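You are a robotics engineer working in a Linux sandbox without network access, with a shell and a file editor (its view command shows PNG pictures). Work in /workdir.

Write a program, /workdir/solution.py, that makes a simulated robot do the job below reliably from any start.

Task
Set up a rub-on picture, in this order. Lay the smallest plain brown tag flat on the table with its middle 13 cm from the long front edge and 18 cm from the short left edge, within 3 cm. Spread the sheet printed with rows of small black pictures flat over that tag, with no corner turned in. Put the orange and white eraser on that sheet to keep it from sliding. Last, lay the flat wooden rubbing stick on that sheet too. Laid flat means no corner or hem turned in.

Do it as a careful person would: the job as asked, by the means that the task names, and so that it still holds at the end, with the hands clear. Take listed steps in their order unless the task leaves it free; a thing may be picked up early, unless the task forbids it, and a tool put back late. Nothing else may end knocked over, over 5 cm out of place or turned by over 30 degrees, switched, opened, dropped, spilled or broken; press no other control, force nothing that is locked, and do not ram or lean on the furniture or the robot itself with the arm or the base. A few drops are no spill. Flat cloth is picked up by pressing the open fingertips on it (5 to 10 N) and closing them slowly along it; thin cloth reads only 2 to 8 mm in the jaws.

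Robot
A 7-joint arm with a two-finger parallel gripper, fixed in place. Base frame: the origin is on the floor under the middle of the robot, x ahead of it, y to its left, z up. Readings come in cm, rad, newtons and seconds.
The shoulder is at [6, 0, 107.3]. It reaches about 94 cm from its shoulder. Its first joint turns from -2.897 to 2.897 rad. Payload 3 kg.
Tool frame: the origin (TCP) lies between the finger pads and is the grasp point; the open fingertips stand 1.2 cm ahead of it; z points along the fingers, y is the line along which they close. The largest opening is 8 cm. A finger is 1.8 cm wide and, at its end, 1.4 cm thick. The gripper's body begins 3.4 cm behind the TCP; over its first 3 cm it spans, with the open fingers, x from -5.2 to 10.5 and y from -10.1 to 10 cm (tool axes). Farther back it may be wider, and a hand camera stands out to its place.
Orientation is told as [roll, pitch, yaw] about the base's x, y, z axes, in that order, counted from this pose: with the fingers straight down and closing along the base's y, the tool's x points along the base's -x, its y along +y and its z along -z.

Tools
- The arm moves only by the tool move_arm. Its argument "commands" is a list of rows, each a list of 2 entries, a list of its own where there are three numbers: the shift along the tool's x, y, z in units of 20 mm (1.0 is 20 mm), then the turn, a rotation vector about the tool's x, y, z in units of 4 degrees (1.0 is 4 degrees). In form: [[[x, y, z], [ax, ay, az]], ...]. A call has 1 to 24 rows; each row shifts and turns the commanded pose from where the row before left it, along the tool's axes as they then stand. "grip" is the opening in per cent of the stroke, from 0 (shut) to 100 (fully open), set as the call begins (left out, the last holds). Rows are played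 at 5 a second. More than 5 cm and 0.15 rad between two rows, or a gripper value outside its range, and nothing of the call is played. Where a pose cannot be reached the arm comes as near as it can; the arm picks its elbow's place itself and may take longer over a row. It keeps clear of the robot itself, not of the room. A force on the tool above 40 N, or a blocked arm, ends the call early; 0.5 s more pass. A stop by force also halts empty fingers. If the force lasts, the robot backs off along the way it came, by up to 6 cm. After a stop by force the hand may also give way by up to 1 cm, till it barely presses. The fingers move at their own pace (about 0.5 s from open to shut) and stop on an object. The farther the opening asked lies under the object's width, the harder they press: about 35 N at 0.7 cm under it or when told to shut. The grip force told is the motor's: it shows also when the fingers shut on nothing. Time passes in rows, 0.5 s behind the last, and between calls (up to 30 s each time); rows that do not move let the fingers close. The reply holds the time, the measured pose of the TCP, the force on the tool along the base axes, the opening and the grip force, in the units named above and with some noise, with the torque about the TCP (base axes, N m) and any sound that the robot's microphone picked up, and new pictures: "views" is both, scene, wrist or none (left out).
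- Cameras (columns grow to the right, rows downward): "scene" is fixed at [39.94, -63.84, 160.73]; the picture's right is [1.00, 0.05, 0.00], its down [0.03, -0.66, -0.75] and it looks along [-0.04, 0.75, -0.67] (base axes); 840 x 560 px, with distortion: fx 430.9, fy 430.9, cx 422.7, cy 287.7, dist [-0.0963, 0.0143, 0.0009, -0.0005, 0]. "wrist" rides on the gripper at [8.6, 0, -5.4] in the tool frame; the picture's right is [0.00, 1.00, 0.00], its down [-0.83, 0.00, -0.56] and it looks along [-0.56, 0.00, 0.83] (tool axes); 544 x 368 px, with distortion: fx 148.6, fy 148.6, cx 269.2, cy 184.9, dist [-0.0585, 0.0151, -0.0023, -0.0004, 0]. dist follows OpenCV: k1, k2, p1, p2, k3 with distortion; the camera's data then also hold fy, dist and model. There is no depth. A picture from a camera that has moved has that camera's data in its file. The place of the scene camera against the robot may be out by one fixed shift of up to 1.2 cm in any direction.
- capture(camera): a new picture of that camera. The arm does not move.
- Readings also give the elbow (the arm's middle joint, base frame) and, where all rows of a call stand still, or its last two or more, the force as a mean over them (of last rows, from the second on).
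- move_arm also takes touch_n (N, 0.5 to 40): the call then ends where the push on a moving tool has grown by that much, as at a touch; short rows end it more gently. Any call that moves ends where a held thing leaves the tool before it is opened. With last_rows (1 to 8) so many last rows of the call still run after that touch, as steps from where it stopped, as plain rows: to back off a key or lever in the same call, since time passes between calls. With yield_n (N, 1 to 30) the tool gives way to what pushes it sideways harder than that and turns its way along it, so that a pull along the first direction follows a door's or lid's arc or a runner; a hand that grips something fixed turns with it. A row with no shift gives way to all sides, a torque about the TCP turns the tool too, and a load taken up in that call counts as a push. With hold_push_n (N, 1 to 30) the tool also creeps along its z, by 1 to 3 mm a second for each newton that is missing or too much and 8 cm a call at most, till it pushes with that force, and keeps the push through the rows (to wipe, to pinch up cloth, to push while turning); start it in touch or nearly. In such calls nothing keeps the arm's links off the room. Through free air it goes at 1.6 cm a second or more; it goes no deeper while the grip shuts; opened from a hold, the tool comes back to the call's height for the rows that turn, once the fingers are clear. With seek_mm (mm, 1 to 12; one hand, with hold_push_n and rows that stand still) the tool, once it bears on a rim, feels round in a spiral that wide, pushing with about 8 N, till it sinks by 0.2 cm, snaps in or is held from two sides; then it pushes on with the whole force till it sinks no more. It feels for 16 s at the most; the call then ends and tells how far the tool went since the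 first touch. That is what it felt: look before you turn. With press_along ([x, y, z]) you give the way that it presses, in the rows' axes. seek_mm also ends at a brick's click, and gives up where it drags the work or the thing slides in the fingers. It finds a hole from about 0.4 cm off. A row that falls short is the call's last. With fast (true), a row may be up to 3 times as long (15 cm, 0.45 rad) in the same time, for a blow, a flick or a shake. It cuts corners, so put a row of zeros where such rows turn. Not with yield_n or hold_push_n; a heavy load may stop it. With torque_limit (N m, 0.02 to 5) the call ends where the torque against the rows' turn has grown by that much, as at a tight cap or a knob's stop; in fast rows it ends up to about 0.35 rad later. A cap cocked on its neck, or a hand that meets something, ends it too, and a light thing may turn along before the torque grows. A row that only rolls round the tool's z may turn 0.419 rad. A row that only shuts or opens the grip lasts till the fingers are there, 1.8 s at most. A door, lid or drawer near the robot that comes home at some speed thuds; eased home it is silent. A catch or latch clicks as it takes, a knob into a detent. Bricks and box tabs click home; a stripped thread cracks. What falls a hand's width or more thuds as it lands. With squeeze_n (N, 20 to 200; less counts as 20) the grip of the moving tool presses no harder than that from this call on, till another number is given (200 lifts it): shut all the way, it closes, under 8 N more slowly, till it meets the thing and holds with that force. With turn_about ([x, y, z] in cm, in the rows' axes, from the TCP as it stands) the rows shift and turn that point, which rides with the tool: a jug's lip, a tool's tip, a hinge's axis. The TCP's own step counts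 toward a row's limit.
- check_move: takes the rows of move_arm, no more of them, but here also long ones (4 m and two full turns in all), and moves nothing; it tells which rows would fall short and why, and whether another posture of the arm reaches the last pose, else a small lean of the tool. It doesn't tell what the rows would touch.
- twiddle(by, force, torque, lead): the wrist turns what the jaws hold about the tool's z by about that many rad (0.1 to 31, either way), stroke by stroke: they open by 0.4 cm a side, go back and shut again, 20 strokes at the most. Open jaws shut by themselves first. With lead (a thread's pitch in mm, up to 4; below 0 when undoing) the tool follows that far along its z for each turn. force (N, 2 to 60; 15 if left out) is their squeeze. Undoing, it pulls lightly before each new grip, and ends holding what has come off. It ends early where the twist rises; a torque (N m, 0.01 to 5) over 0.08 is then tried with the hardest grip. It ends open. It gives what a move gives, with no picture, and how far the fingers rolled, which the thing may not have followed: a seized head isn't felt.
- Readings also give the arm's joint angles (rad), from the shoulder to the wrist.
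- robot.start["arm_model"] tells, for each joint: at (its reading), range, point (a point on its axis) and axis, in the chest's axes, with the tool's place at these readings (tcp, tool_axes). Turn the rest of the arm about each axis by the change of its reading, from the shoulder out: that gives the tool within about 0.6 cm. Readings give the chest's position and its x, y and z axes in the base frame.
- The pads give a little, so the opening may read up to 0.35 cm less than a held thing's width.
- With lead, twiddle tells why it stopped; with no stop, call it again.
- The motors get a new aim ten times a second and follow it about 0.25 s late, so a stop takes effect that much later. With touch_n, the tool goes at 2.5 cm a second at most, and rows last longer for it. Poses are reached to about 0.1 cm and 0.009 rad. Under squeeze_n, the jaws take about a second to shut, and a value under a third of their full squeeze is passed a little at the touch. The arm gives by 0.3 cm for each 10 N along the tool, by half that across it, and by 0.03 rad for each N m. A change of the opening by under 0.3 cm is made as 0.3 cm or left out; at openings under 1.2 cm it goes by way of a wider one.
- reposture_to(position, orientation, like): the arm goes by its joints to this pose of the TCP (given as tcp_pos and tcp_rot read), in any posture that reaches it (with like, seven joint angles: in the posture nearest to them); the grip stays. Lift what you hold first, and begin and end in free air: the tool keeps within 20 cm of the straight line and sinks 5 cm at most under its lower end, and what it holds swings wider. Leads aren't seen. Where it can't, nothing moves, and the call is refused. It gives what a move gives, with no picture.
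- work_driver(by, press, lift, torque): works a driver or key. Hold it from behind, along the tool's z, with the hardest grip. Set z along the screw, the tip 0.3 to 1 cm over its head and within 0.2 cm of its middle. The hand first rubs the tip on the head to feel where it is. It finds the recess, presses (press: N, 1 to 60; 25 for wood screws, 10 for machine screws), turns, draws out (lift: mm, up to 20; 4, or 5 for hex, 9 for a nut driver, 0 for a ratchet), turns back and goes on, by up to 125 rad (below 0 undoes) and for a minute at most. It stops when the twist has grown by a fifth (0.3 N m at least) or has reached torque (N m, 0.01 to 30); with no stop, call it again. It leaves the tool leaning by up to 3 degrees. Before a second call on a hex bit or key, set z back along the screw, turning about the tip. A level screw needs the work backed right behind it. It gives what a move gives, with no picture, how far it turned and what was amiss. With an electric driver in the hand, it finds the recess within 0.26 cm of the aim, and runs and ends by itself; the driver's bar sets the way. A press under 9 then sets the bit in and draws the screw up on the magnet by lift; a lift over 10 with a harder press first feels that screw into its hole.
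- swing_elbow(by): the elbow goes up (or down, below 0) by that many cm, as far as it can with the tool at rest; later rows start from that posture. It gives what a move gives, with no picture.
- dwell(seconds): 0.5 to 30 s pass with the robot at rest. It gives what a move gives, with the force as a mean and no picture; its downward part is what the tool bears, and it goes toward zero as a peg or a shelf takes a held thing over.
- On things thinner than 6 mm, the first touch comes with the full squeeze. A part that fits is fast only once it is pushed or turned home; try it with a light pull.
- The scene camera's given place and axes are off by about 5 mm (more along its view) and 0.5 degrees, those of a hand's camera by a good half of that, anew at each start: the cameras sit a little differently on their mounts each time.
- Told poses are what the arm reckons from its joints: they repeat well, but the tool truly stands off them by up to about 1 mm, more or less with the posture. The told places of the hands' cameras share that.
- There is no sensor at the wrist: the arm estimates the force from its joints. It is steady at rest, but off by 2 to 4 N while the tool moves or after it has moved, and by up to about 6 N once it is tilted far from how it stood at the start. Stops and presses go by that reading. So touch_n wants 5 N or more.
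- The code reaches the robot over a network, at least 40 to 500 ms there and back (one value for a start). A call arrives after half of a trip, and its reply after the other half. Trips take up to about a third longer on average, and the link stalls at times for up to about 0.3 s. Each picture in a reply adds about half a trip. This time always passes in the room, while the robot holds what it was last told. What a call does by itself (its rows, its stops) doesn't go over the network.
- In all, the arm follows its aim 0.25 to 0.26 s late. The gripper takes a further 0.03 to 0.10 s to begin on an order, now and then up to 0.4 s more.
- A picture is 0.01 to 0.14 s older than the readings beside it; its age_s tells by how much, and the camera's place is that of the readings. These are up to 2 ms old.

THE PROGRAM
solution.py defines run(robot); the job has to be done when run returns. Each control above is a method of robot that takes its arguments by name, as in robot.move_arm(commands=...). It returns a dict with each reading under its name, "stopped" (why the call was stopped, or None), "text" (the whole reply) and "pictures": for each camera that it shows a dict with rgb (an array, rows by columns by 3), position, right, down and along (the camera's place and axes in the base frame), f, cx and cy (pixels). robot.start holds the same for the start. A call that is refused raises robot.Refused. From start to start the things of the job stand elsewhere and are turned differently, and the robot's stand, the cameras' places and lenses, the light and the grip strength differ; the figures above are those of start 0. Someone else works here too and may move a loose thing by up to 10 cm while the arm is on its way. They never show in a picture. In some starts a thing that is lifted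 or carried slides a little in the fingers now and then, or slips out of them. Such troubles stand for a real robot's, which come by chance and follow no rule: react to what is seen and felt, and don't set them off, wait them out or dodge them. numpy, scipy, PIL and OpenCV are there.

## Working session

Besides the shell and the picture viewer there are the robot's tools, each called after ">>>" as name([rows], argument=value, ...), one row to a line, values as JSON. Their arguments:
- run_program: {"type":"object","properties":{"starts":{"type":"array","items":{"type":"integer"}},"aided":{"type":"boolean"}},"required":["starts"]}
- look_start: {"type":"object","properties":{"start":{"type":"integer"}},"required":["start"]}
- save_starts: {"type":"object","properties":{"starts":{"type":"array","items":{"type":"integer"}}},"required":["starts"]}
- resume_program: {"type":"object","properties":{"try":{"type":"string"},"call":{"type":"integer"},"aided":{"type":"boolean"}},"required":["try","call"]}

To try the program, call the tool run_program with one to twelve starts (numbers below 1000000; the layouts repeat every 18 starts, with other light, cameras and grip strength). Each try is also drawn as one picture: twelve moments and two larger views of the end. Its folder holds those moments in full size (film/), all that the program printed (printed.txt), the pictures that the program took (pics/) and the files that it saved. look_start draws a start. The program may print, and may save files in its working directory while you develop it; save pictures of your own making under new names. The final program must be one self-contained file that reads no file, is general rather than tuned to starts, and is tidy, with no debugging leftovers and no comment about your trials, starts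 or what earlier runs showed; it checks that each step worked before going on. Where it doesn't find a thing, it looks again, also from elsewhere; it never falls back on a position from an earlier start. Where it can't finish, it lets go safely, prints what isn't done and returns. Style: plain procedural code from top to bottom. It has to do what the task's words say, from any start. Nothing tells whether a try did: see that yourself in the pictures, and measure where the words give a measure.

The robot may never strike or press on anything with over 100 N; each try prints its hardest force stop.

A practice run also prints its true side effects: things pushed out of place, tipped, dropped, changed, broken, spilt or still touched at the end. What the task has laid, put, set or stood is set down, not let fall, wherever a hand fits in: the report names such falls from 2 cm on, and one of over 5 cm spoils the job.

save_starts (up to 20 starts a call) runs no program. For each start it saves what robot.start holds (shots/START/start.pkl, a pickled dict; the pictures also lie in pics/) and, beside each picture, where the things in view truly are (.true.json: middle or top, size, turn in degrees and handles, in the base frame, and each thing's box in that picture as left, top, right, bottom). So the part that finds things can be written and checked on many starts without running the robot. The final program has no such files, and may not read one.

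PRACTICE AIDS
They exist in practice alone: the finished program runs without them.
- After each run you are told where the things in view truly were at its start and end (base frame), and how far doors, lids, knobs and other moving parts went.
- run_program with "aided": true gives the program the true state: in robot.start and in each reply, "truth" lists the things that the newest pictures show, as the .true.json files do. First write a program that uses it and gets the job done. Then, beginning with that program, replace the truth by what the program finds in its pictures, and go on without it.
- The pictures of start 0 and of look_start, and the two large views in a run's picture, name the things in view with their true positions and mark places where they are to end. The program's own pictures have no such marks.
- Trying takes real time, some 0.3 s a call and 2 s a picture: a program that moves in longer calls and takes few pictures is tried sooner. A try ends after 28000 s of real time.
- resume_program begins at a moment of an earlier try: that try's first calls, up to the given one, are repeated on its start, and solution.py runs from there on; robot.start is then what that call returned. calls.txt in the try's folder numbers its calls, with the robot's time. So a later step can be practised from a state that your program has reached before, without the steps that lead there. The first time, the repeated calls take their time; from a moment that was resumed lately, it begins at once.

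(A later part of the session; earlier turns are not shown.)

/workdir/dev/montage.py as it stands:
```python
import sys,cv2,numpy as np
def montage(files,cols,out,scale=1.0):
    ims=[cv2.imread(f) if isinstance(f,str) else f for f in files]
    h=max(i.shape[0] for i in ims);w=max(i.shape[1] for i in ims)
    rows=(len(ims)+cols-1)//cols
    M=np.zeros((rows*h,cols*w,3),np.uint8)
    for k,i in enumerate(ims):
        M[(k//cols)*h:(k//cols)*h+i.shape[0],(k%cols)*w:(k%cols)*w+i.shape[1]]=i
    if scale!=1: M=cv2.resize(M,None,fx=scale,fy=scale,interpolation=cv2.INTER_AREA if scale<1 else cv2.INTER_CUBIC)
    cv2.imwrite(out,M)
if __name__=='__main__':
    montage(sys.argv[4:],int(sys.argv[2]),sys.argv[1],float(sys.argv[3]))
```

View /workdir/dev/m1.png

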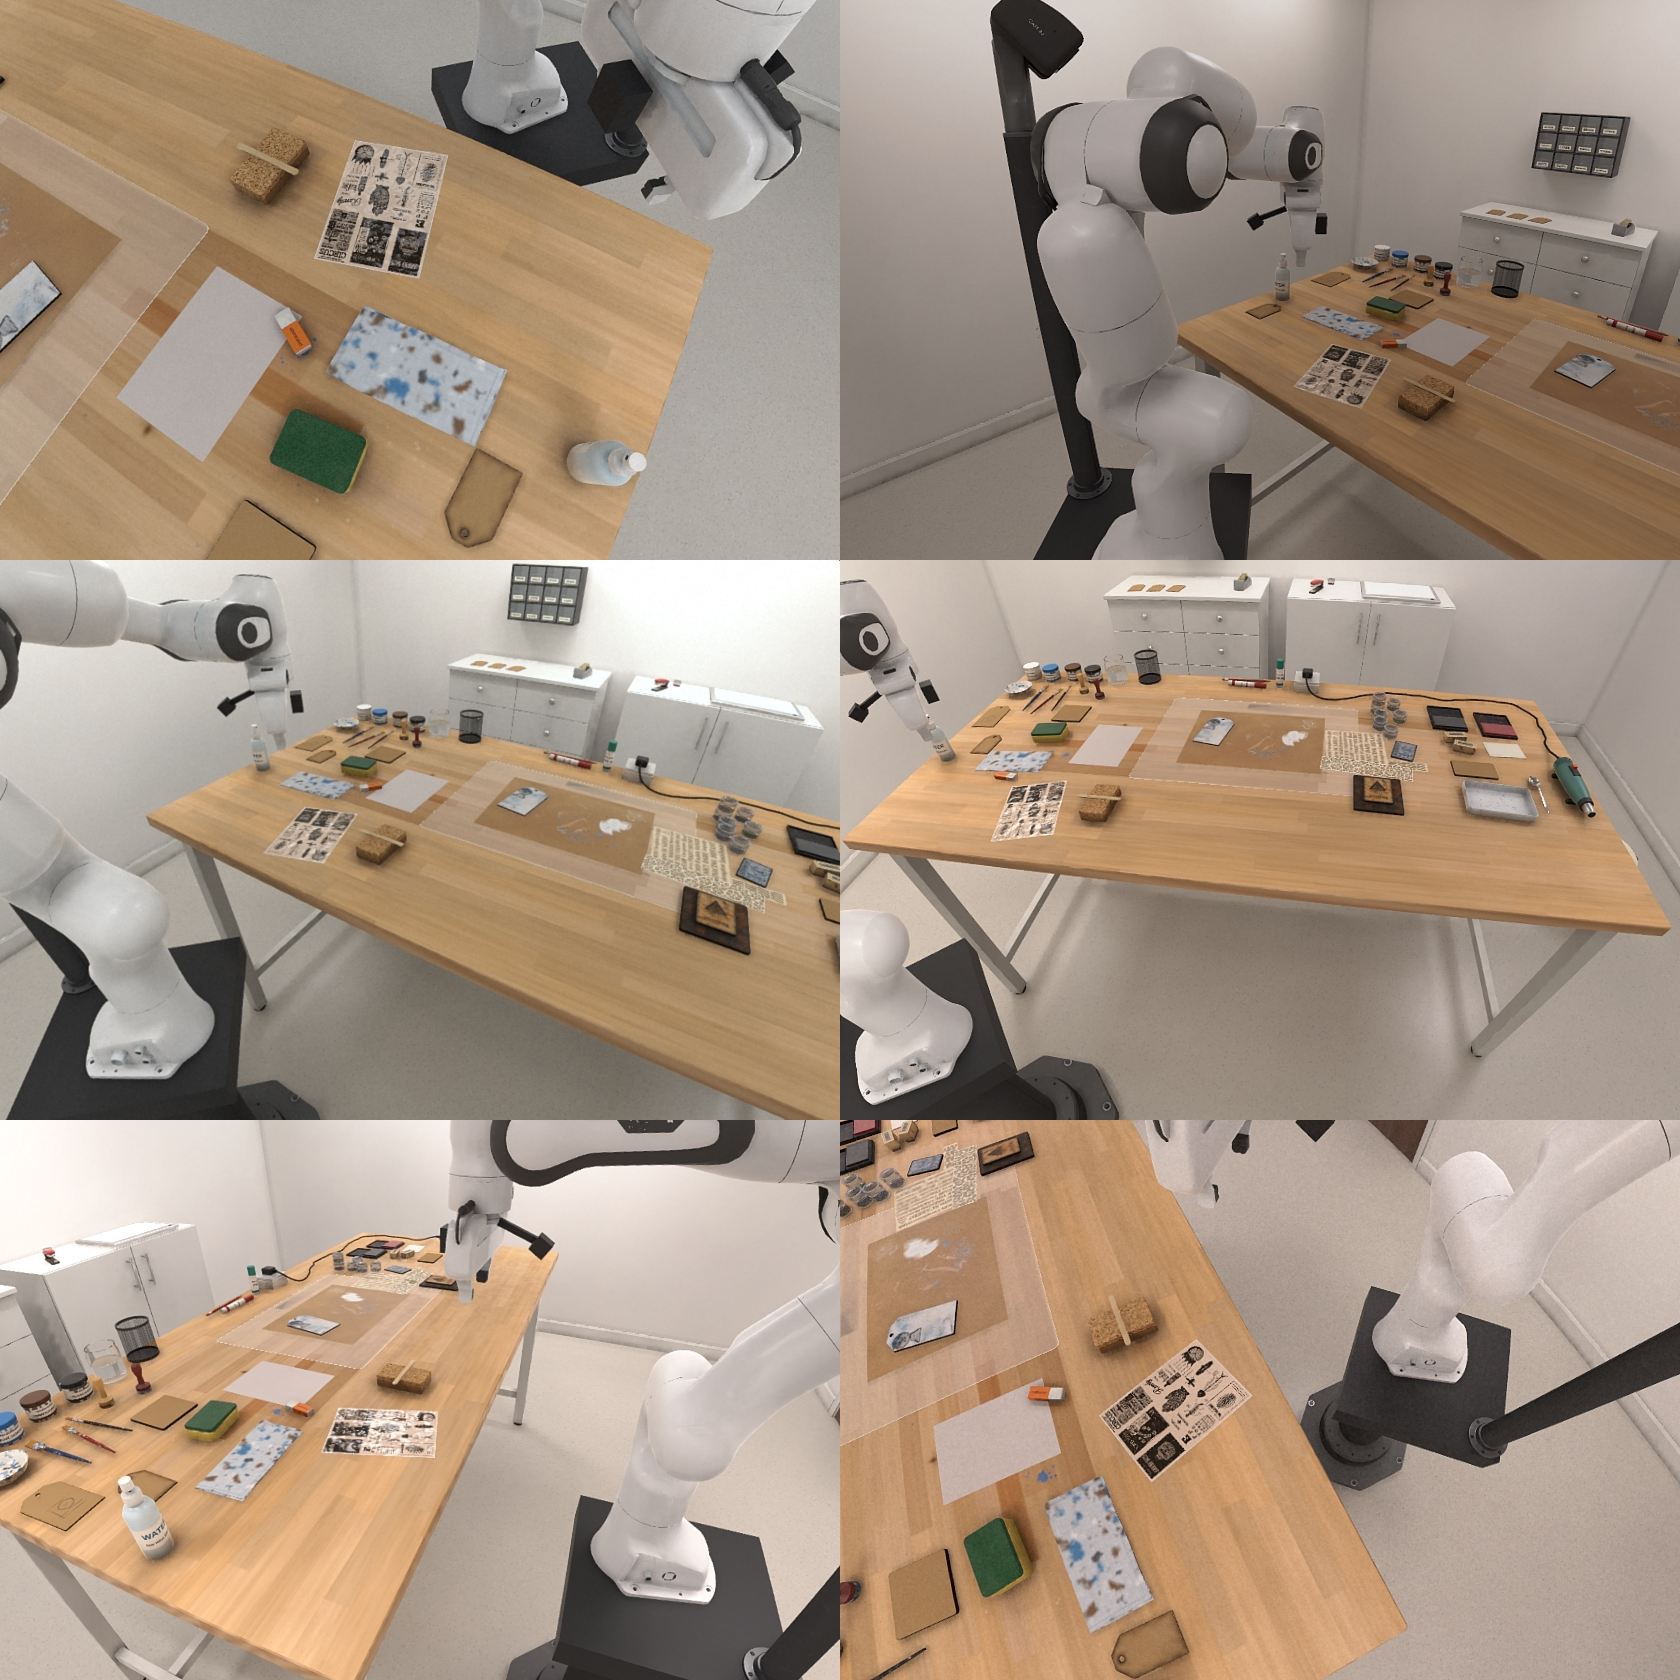

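View /workdir/dev/m2.png

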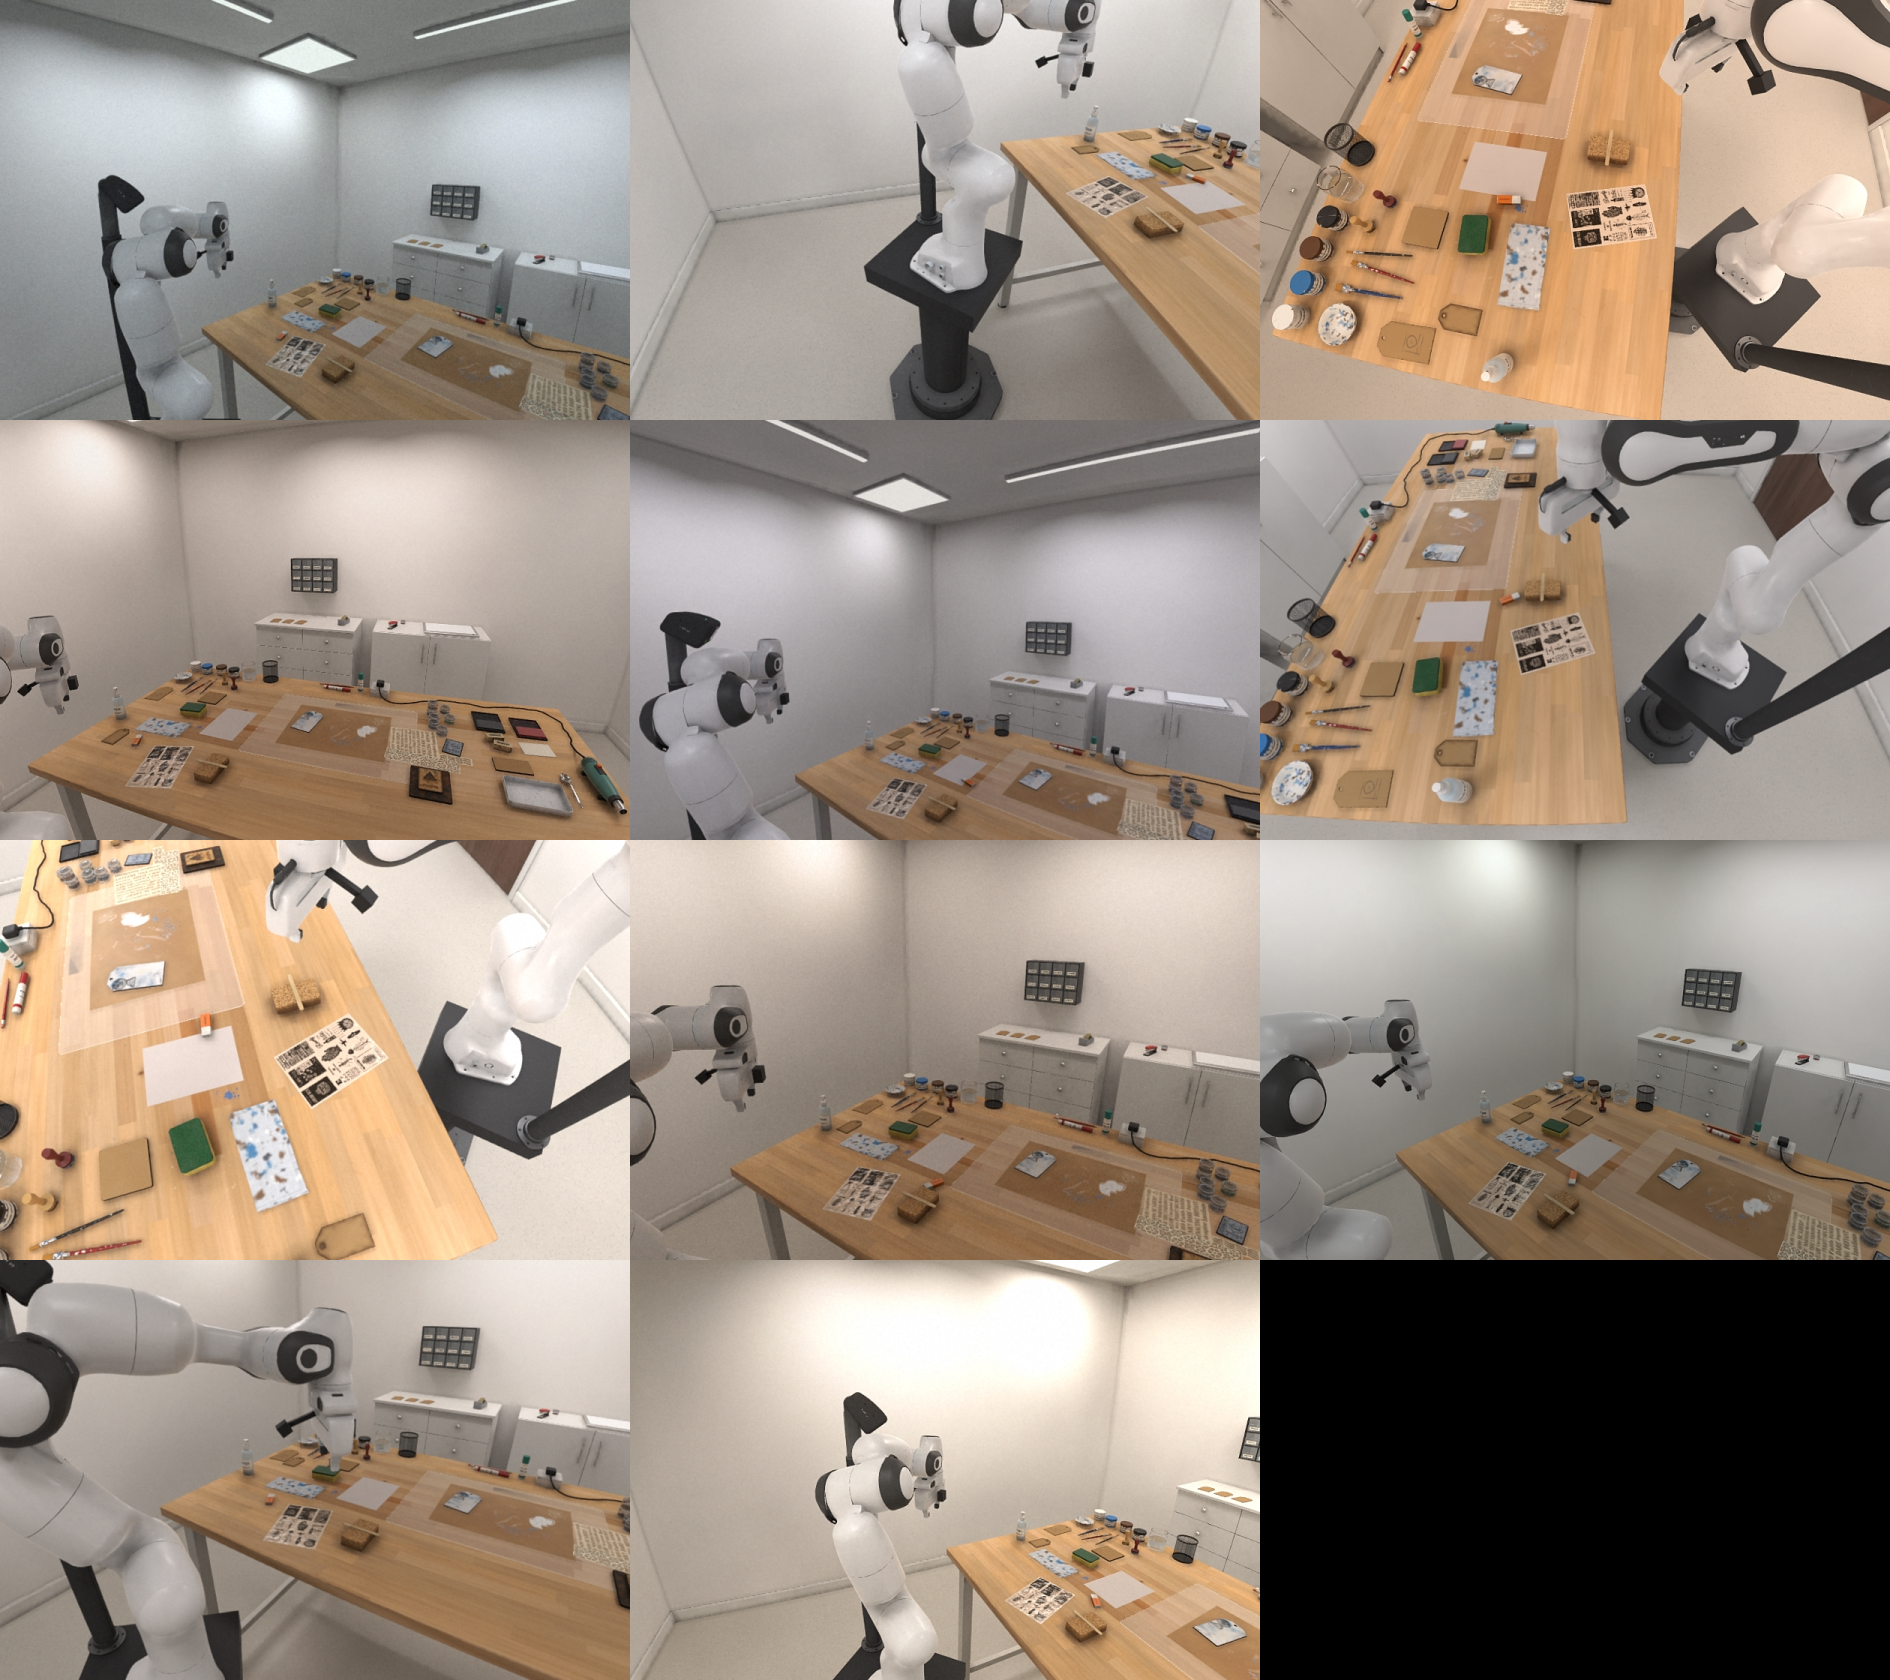

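View /workdir/dev/m3.png

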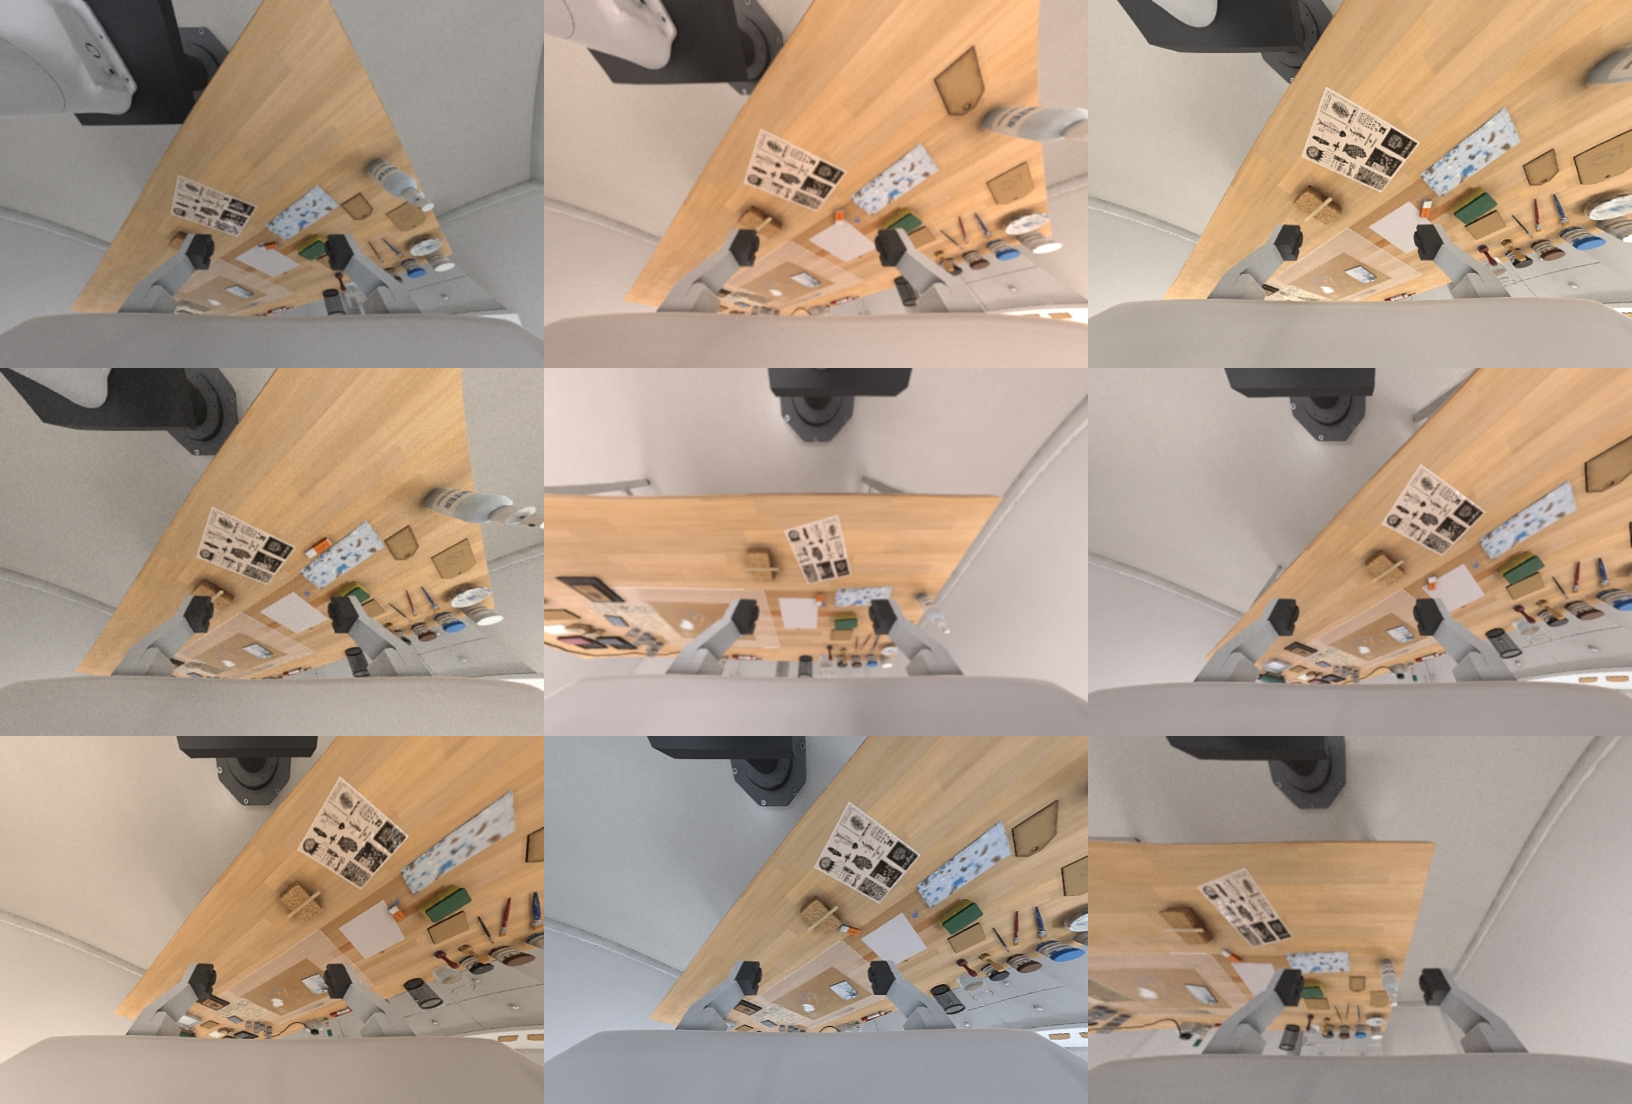

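```bash
cd /workdir; cat > dev/layouts.py <<'E'
import pickle,json,numpy as np
def truth(i):
    d={}
    for c in('wrist','scene'):
        for th in json.load(open(f'/workdir/shots/{i}/pics/000_{c}.true.json'))['things']: d[th['name']]=th
    return d
def frame(d):
    g=d['near left table corner'];a=np.radians(g['yaw']);u=np.array([np.cos(a),np.sin(a)]);v=np.array([-u[1],u[0]])
    return np.array(g['top'][:2])-18*u-13*v,u,v
if __name__=='__main__':
  for i in range(18):
    d=truth(i);C,u,v=frame(d)
    f=lambda p:np.round([(np.array(p[:2])-C)@u,(np.array(p[:2])-C)@v],1)
    r=lambda p:round(float(np.hypot(p[0]-6,p[1])),1)
    t=d['small tag'];e=d['eraser']
    print(i,'shoulder',f([6,0]),'tag',f(t['centre']),r(t['centre']),'eraser',f(e['centre']),(e['yaw']-d['near left table corner']['yaw'])%180,r(e['centre']))
  for i in (3,13):
    d=truth(i);C,u,v=frame(d)
    for k,t in d.items():
        if 'centre' in t: print(k,f(t['centre']),t.get('size'),[f(c) for c in t.get('own_corners',[])])
E
python3 dev/layouts.py
python3 - <<'E'
import cv2,sys
sys.path.insert(0,'/workdir/dev')
from montage import montage
def crop(i,b,s):
    im=cv2.imread(f'/workdir/shots/{i}/pics/000_scene.png')[b[1]:b[3],b[0]:b[2]]
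    return cv2.resize(im,None,fx=s,fy=s,interpolation=cv2.INTER_CUBIC)
montage([crop(5,(570,0,770,200),2.5),crop(13,(330,0,530,200),2.5),crop(16,(350,100,500,250),3.33),crop(3,(180,0,380,200),2.5),crop(12,(330,0,530,200),2.5),crop(1,(570,0,840,270),1.85)],3,'/workdir/dev/m.png')
E
```

```text
0 shoulder [ 44.3 -24.8] tag [10.2 26.6] 61.6 eraser [58.3 30.8] 62.0 57.3
1 shoulder [ 44.3 -24.8] tag [15.6 45.4] 75.8 eraser [45.3 39.2] 153.0 63.9
2 shoulder [ 49.3 -29.7] tag [ 9.7 26.2] 68.5 eraser [45.6 35.1] 50.0 64.9
3 shoulder [ 49.3 -29.7] tag [16.8 52.5] 88.4 eraser [43.8 42.1] 49.0 72.0
4 shoulder [ 44.2 -34.7] tag [15.2 43.8] 83.7 eraser [31.1 28.5] 176.0 64.6
5 shoulder [ 45. -33.] tag [15.6 49.3] 87.4 eraser [45.2 36.4] 82.0 69.4
6 shoulder [ 44.2 -34.7] tag [13.9 33.6] 74.8 eraser [56.5 36.4] 61.0 72.2
7 shoulder [ 49.3 -29.7] tag [16.1 50. ] 86.3 eraser [31.9 20.8] 109.0 53.4
8 shoulder [ 49.3 -29.7] tag [14.6 29.7] 68.8 eraser [44.2 53.7] 28.0 83.5
9 shoulder [ 44.3 -24.8] tag [14.  48.5] 79.3 eraser [44.8 43.5] 98.0 68.2
10 shoulder [ 49.3 -29.7] tag [16.3 24.9] 63.8 eraser [26.6 24.9] 116.0 59.1
11 shoulder [ 49.3 -34.8] tag [14.5 46.5] 88.4 eraser [61.6 39.6] 166.0 75.4
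12 shoulder [ 49.3 -34.8] tag [14.9 39. ] 81.4 eraser [60.6 30.3] 115.0 66.1
13 shoulder [ 44.3 -24.8] tag [ 9.8 27. ] 62.2 eraser [62.1 42.3] 174.0 69.4
14 shoulder [ 54.3 -34.7] tag [13.1 42.5] 87.5 eraser [60.9 30.3] 63.0 65.4
15 shoulder [ 45. -28.] tag [16.1 48.4] 81.7 eraser [57.5 32.8] 121.0 62.1
16 shoulder [ 49.3 -29.7] tag [14.6 56. ] 92.4 eraser [28.2 23.3] 120.0 57.1
17 shoulder [ 54.3 -34.7] tag [13.5 42.6] 87.4 eraser [55.  32.9] 146.0 67.6
small tag [16.8 52.5] [6.0, 10.0, 0.3] []
rub-on transfer sheet [45.  17.1] None [array([41. ,  4.9]), array([55.2,  9.2]), array([49. , 29.3]), array([34.9, 25. ])]
eraser [43.8 42.1] [6.2, 2.2, 1.2] []
wooden rubbing stick [63.  20.1] [11.4, 1.0, 0.2] []
sanding block [63.  20.1] [11.0, 6.2, 3.0] []
cotton rag [29.  35.9] None [array([19.3, 30.4]), array([39.1, 31.6]), array([39.2, 32.1]), array([19.5, 30.6])]
white backing paper [53.2 47.4] None [array([45.6, 37. ]), array([60.4, 36.8]), array([60.7, 57.8]), array([45.9, 58. ])]
sponge [34.1 49.6] None []
mister button [ 6.5 36.1] None []
small tag [ 9.8 27. ] [6.0, 10.0, 0.3] []
rub-on transfer sheet [45.1 17. ] None [array([41.1,  4.8]), array([55.3,  9.1]), array([49. , 29.2]), array([35. , 24.9])]
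eraser [62.1 42.3] [6.2, 2.2, 1.2] []
wooden rubbing stick [63. 20.] [11.4, 1.0, 0.2] []
sanding block [63. 20.] [11.0, 6.2, 3.0] []
white backing paper [53.2 47.4] None [array([45.7, 36.9]), array([60.5, 36.7]), array([60.8, 57.8]), array([45.9, 57.9])]
cotton rag [29.1 35.8] None [array([19.3, 30.4]), array([39.1, 31.6]), array([39.3, 32. ]), array([19.6, 30.5])]
```

View /workdir/dev/m.png

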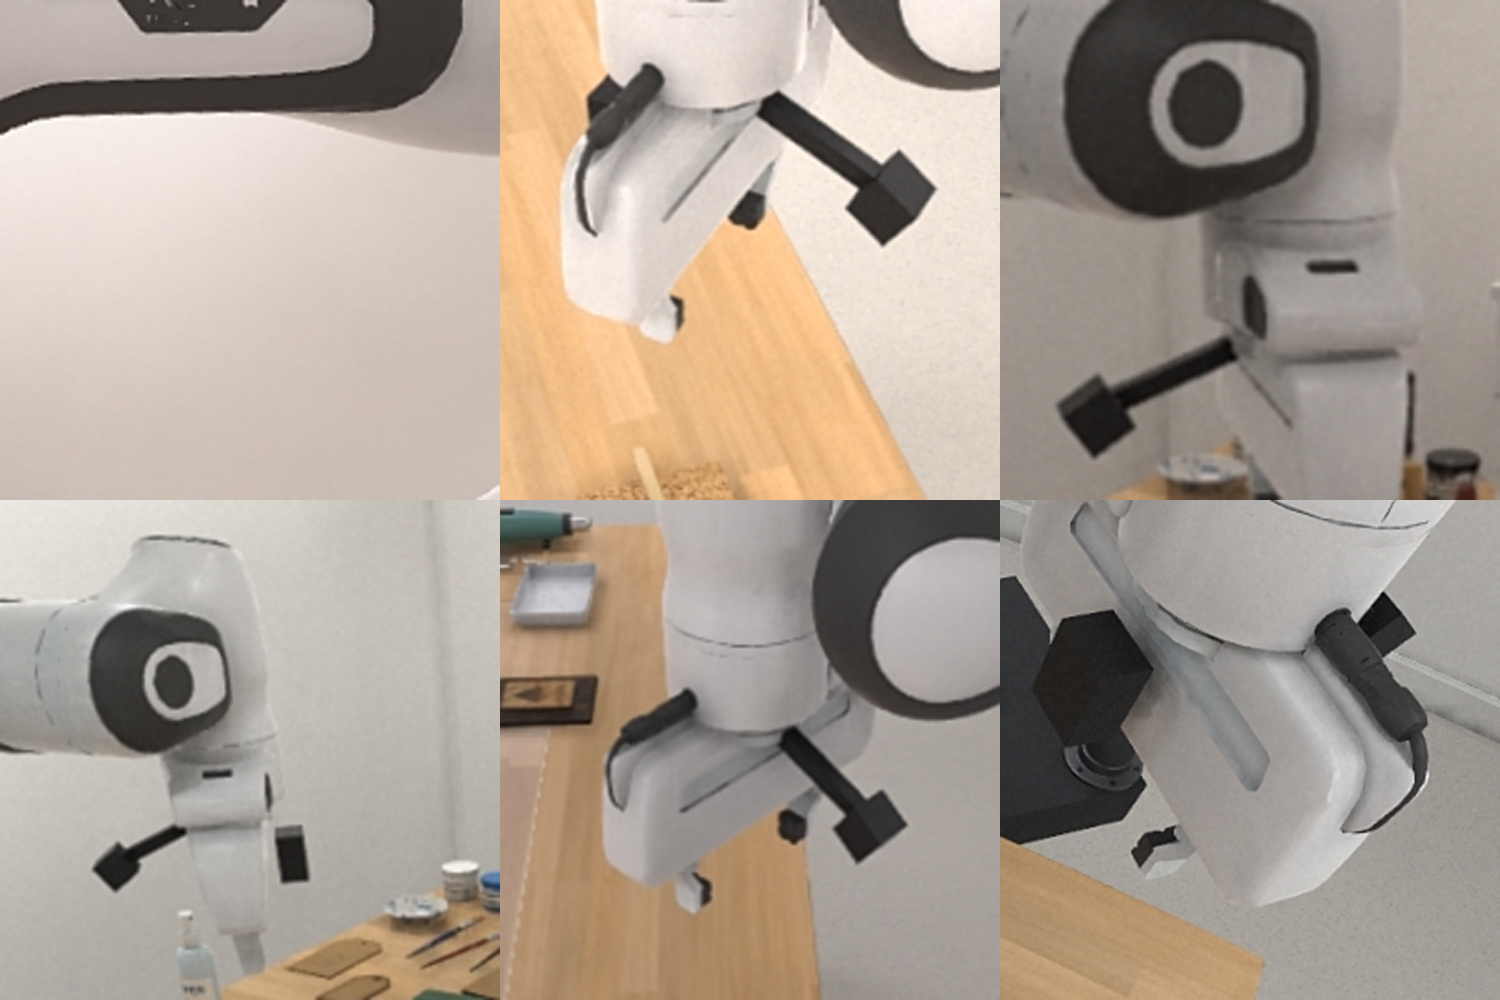

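```bash
cd /workdir; cat > dev/lib0.py <<'E'
import pickle
import numpy as np, cv2
from scipy.spatial.transform import Rotation as Rot
DOWN=np.diag([-1.,1.,-1.])
S={}
def rot_of(rpy): return Rot.from_euler('xyz',rpy).as_matrix()@DOWN
def rpy_of(R): return Rot.from_matrix(R@DOWN).as_euler('xyz')
def hand(yaw,tilt=0.,roll=0.):
    return Rot.from_euler('z',yaw).as_matrix()@DOWN@Rot.from_euler('y',tilt).as_matrix()@Rot.from_euler('x',roll).as_matrix()
def note(r,label=''):
    S['r']=r;S['p']=np.array(r['tcp_pos'],float);S['R']=rot_of(r['tcp_rot'])
    if r.get('truth'): S['truth']={t['name']:t for t in (r['truth']['things'] if isinstance(r['truth'],dict) else r['truth'])}
    print(label,'t',r['time'],r['tcp_pos'],r['tcp_rot'],'F',r['force'],'w',r['gripper_width'],r['finger_force'],'stop',r['stopped'])
    return r
def rows_to(p0,R0,p1,R1,step=4.0,turn=0.13):
    rv=Rot.from_matrix(R0.T@R1).as_rotvec()
    n=max(1,int(np.ceil(max(np.linalg.norm(p1-p0)/step,np.linalg.norm(rv)/turn))))
    rows=[]
    for k in range(n):
        Rk=R0@Rot.from_rotvec(rv*k/n).as_matrix()
        rows.append([(Rk.T@(p1-p0)/n/2).tolist(),(np.degrees(rv)/n/4).tolist()])
    return rows
def go(robot,p,R=None,step=4.0,label='go',**kw):
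    R=S['R'] if R is None else R
    rows=rows_to(S['p'],S['R'],np.array(p,float),R,step)
    while len(rows)>24:
        k={a:b for a,b in kw.items() if a!='views'}
        note(robot.move_arm(commands=rows[:24],**k),label+'..')
        rows=rows_to(S['p'],S['R'],np.array(p,float),R,step)
    return note(robot.move_arm(commands=rows,**kw),label)
def still(robot,n=1,label='still',**kw):
    return note(robot.move_arm(commands=[[[0,0,0],[0,0,0]]]*n,**kw),label)
def tframe():
    g=S['truth']['near left table corner'];a=np.radians(g['yaw']);u=np.array([np.cos(a),np.sin(a),0]);v=np.array([-u[1],u[0],0])
    return np.array(g['top'])-18*u-13*v,u,v,a+np.pi/2
Z=np.array([0,0,1.])
E
cat > dev/e1.py <<'E'
def run(robot):
    note(robot.start,'start')
    cam=robot.start['pictures']['scene']
    a,r_,d=cam['along'],cam['right'],cam['down']
    p=cam['position']+a*42+d*6
    out=[]
    for name,R in (('side',np.column_stack([np.cross(a,d),a,d])),('front',np.column_stack([-a,np.cross(d,-a),d])),('back',np.column_stack([a,np.cross(d,a),d]))):
        try:
            r=note(robot.reposture_to(position=p.tolist(),orientation=rpy_of(R).tolist()),name)
            r=robot.capture(camera='scene'); print(r['text'])
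            out.append((name,S['p'],S['R'],r['pictures']['scene']))
        except robot.Refused as e: print(name,'refused',e)
    pickle.dump(out,open('hand.pkl','wb'))
    print(robot.check_move(commands=[[[-40,0,0],[0,0,0]]])['text'])
    r=robot.check_move(commands=[[[-1,0,0],[0,0,0]]]);print(r)
E
cat dev/lib0.py dev/e1.py > solution.py
```

```text
(no output)
```

>>> run_program(starts=[3], aided=true)

```text
start 3: the program ran to its end; ended at 12 s after 8 calls; force stops 0; side effects: none; picture: runs/002_start3/film.png
truly, at the start (base frame, cm): small tag middle [41.2, 81.1, 90.1], turned -45.0 degrees; near left table corner top [14.1, 52.3, 90.0], turned -45.0 degrees; rub-on transfer sheet middle [36.1, 36.1, 90.0], its own corners [[24.6, 30.3, 90.1], [37.7, 23.3, 90.0], [47.5, 41.9, 90.0], [34.5, 48.8, 90.1]], 100% lying open; eraser middle [52.9, 54.6, 90.6], turned -176.0 degrees; wooden rubbing stick middle [50.9, 25.5, 93.1], turned -45.0 degrees; sanding block middle [50.9, 25.5, 91.5], turned 45.0 degrees; cotton rag middle [38.1, 60.7, 90.1], its own corners [[27.3, 63.7, 90.1], [42.2, 50.5, 90.1], [42.6, 50.8, 90.3], [27.6, 63.7, 90.3]], 53% lying open; white backing paper middle [63.3, 51.7, 90.0], its own corners [[50.6, 49.7, 90.0], [60.9, 39.1, 90.0], [76.0, 53.8, 90.0], [65.6, 64.4, 90.0]], 100% lying open; sponge middle [51.3, 66.8, 91.6]; mister button middle [22.3, 76.7, 103.4], slid to -0.0 (shut 0.0, open 0.7)
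truly, at the end (base frame, cm): small tag middle [41.2, 81.1, 90.1], turned -45.0 degrees; near left table corner top [14.1, 52.3, 90.0], turned -45.0 degrees; rub-on transfer sheet middle [36.1, 36.1, 90.0], its own corners [[24.6, 30.3, 90.1], [37.7, 23.3, 90.0], [47.5, 41.9, 90.0], [34.5, 48.8, 90.1]], 100% lying open
truly, parts that move: mister button slides from 0 (shut) to 7 (open) mm: -0 at the start, -0 to -0 on the way, -0 at the end
start t 0.0 [33.03, 35.63, 115.03] [0.0, 0.0, -0.002] F [0.0, 0.0, 0.0] w 8.0 0.1 stop None
side t 2.8 [47.84, -19.16, 115.25] [-0.628, 0.0, -0.248] F [2.1, 1.0, -1.9] w 8.0 0.0 stop None
taken
front t 6.9 [47.79, -19.28, 115.29] [-0.004, 0.627, 1.321] F [1.8, 1.1, -0.9] w 8.0 0.0 stop None
taken
back t 11.3 [47.78, -19.26, 115.31] [0.002, -0.627, -1.818] F [2.4, -0.7, -1.7] w 8.0 0.0 stop None
taken
would fall short: row 1 (row 1: the arm is stretched; short by 29.1 cm and 0.0 rad; no clear posture reaches the last pose from here)
{'stopped': None, 'text': 'every row is in reach', 'every row is in reach': '', 'truth': [{'name': 'small tag', 'centre': [41.2, 81.1, 90.1], 'size': [6.0, 10.0, 0.3], 'yaw': -45.0, 'tilt': 0, 'foot_top_z': [90.0, 90.3]}, {'name': 'near left table corner', 'top': [14.1, 52.3, 90.0], 'size': [30.0, 22.0], 'yaw': -45.0}, {'name': 'rub-on transfer sheet', 'centre': [36.1, 36.1, 90.0], 'corners': [[47.5, 41.9, 90.0], [34.5, 48.8, 90.1], [24.6, 30.3, 90.1], [37.7, 23.3, 90.0]], 'top_z': 90.1, 'own_corners': [[24.6, 30.3, 90.1], [37.7, 23.3, 90.0], [47.5, 41.9, 90.0], [34.5, 48.8, 90.1]], 'lies_open': 1.0}, {'name': 'eraser', 'centre': [52.9, 54.6, 90.6], 'size': [6.2, 2.2, 1.2], 'yaw': -176.0, 'tilt': 0, 'foot_top_z': [90.0, 91.2]}, {'name': 'wooden rubbing stick', 'centre': [50.9, 25.5, 93.1], 'size':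 [11.4, 1.0, 0.2], 'yaw': -45.0, 'tilt': 0, 'foot_top_z': [93.0, 93.2]}], 'pictures': {}}
```

```bash
cd /workdir; ls -R runs/002_start3; cat runs/002_start3/calls.txt; cat > dev/cam.py <<'E'
import numpy as np,cv2
def project(pic,P):
    P=np.asarray(P,float)-pic['position']
    z=P@pic['along'];x=P@pic['right']/z;y=P@pic['down']/z
    k1,k2,p1,p2,k3=pic['dist'];r=x*x+y*y;g=1+r*(k1+r*(k2+r*k3))
    return np.stack([pic['cx']+pic['f']*(x*g+2*p1*x*y+p2*(r+2*x*x)),pic['cy']+pic['fy']*(y*g+p1*(r+2*y*y)+2*p2*x*y)],-1)
E
python3 - <<'E'
import sys,pickle,glob,cv2,numpy as np
sys.path.insert(0,'/workdir/dev')
from cam import *;from montage import montage
out=pickle.load(open(glob.glob('/workdir/runs/002_start3/**/hand.pkl',recursive=True)[0],'rb'))
ims=[]
for name,p,R,pic in out:
    ax=R[:,0] if name=='side' else R[:,1]
    a,z=np.meshgrid(np.arange(-15,15,.05),np.arange(-27,3,.05))
    uv=project(pic,p+a[...,None]*ax+z[...,None]*R[:,2]).astype(np.float32)
    im=cv2.remap(pic['rgb'][...,::-1].copy(),uv[...,0],uv[...,1],cv2.INTER_CUBIC)
    for k in range(-15,15,5): cv2.line(im,((k+15)*20,0),((k+15)*20,600),(0,0,255),1);cv2.putText(im,str(k),((k+15)*20,12),0,.45,(255,0,0))
    for k in range(-25,3,5): cv2.line(im,(0,(k+27)*20),(600,(k+27)*20),(0,0,255),1);cv2.putText(im,str(k),(0,(k+27)*20),0,.45,(255,0,0))
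    ims.append(im)
montage(ims,3,'/workdir/dev/m.png')
E
```

```text
runs/002_start3:
calls.txt
film
film.png
hand.pkl
pics
printed.txt
solution.py

runs/002_start3/film:
00_0s.png
01_0s.png
02_3s.png
03_3s.png
04_3s.png
05_7s.png
06_7s.png
07_12s.png
08_12s.png
09_12s.png
10_12s.png
11_12s.png

runs/002_start3/pics:
000_scene.json
000_scene.png
000_wrist.json
000_wrist.png
002_scene.json
002_scene.png
004_scene.json
004_scene.png
006_scene.json
006_scene.png
1 2.8 s reposture_to
2 3.0 s capture
3 6.9 s reposture_to
4 7.1 s capture
5 11.3 s reposture_to
6 11.5 s capture
7 11.9 s check_move
8 12.1 s check_move
```

View /workdir/dev/m.png

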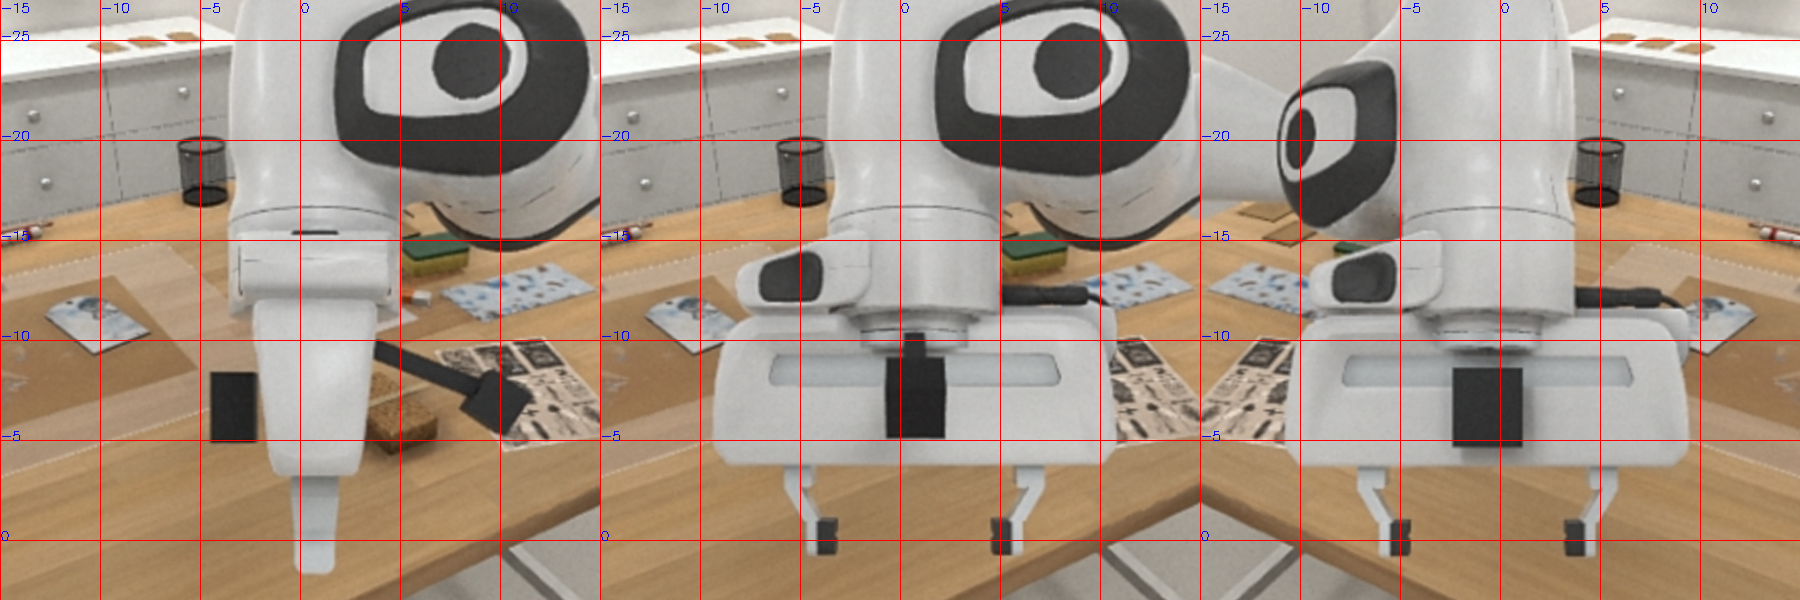

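```bash
cd /workdir; cat > dev/e2.py <<'E'
def run(robot):
    note(robot.start,'start')
    T=dict(S['truth'])
    C,u,v,yv=tframe()
    R=hand(yv)
    t=np.array(T['small tag']['centre']);t[2]=90
    go(robot,t+25*Z,R,views='wrist')
    go(robot,t+10*Z,R,views='wrist')
    go(robot,t+2.5*Z,R,views='wrist')
    go(robot,t+0.5*Z,R,step=.5,touch_n=5,label='touch')
    still(robot,3)
    go(robot,S['p']+.1*Z,R)
    still(robot,6,grip=70,squeeze_n=20,views='wrist')
    go(robot,S['p']+8*Z,R,views='both')
    g=C+18*u+13*v
    go(robot,g+9*Z,R)
    go(robot,g+2.2*Z,R)
    go(robot,g+.5*Z,R,step=.5,touch_n=5,label='touch')
    still(robot,3,grip=100)
    go(robot,g+20*Z,R,views='both')
    print(S['truth']['small tag'])
    sh=T['rub-on transfer sheet'];c=np.array(sh['centre']);oc=np.array(sh['own_corners'])
    e=oc[3]-oc[0];ys=np.arctan2(e[1],e[0]);R=hand(ys)
    go(robot,c+20*Z,R,views='wrist')
    go(robot,c+2.5*Z,R,views='wrist')
    go(robot,c+.5*Z,R,step=.5,touch_n=5,label='touch')
    still(robot,5,hold_push_n=7,squeeze_n=200)
    for w in (85,70,55,40,25,10,0):
        still(robot,3,grip=w,hold_push_n=7,views='wrist' if w in(70,40) else 'none')
    still(robot,3,views='both')
    print(S['truth']['rub-on transfer sheet'])
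    for h in (3,3,6):
        go(robot,S['p']+h*Z,R,step=1.5,views='both')
        print(S['truth']['rub-on transfer sheet'])
    R=hand(yv)
    go(robot,g+13*Z,R,step=2,views='both')
    print(S['truth']['rub-on transfer sheet'])
    go(robot,g+2.0*Z,R,step=1,views='both')
    print(S['truth']['rub-on transfer sheet'])
    for w in (30,60,100):
        still(robot,3,grip=w)
    go(robot,g+20*Z,R,step=2,views='both')
    print(S['truth']['rub-on transfer sheet'])
E
cat dev/lib0.py dev/e2.py > solution.py
```

```text
(no output)
```

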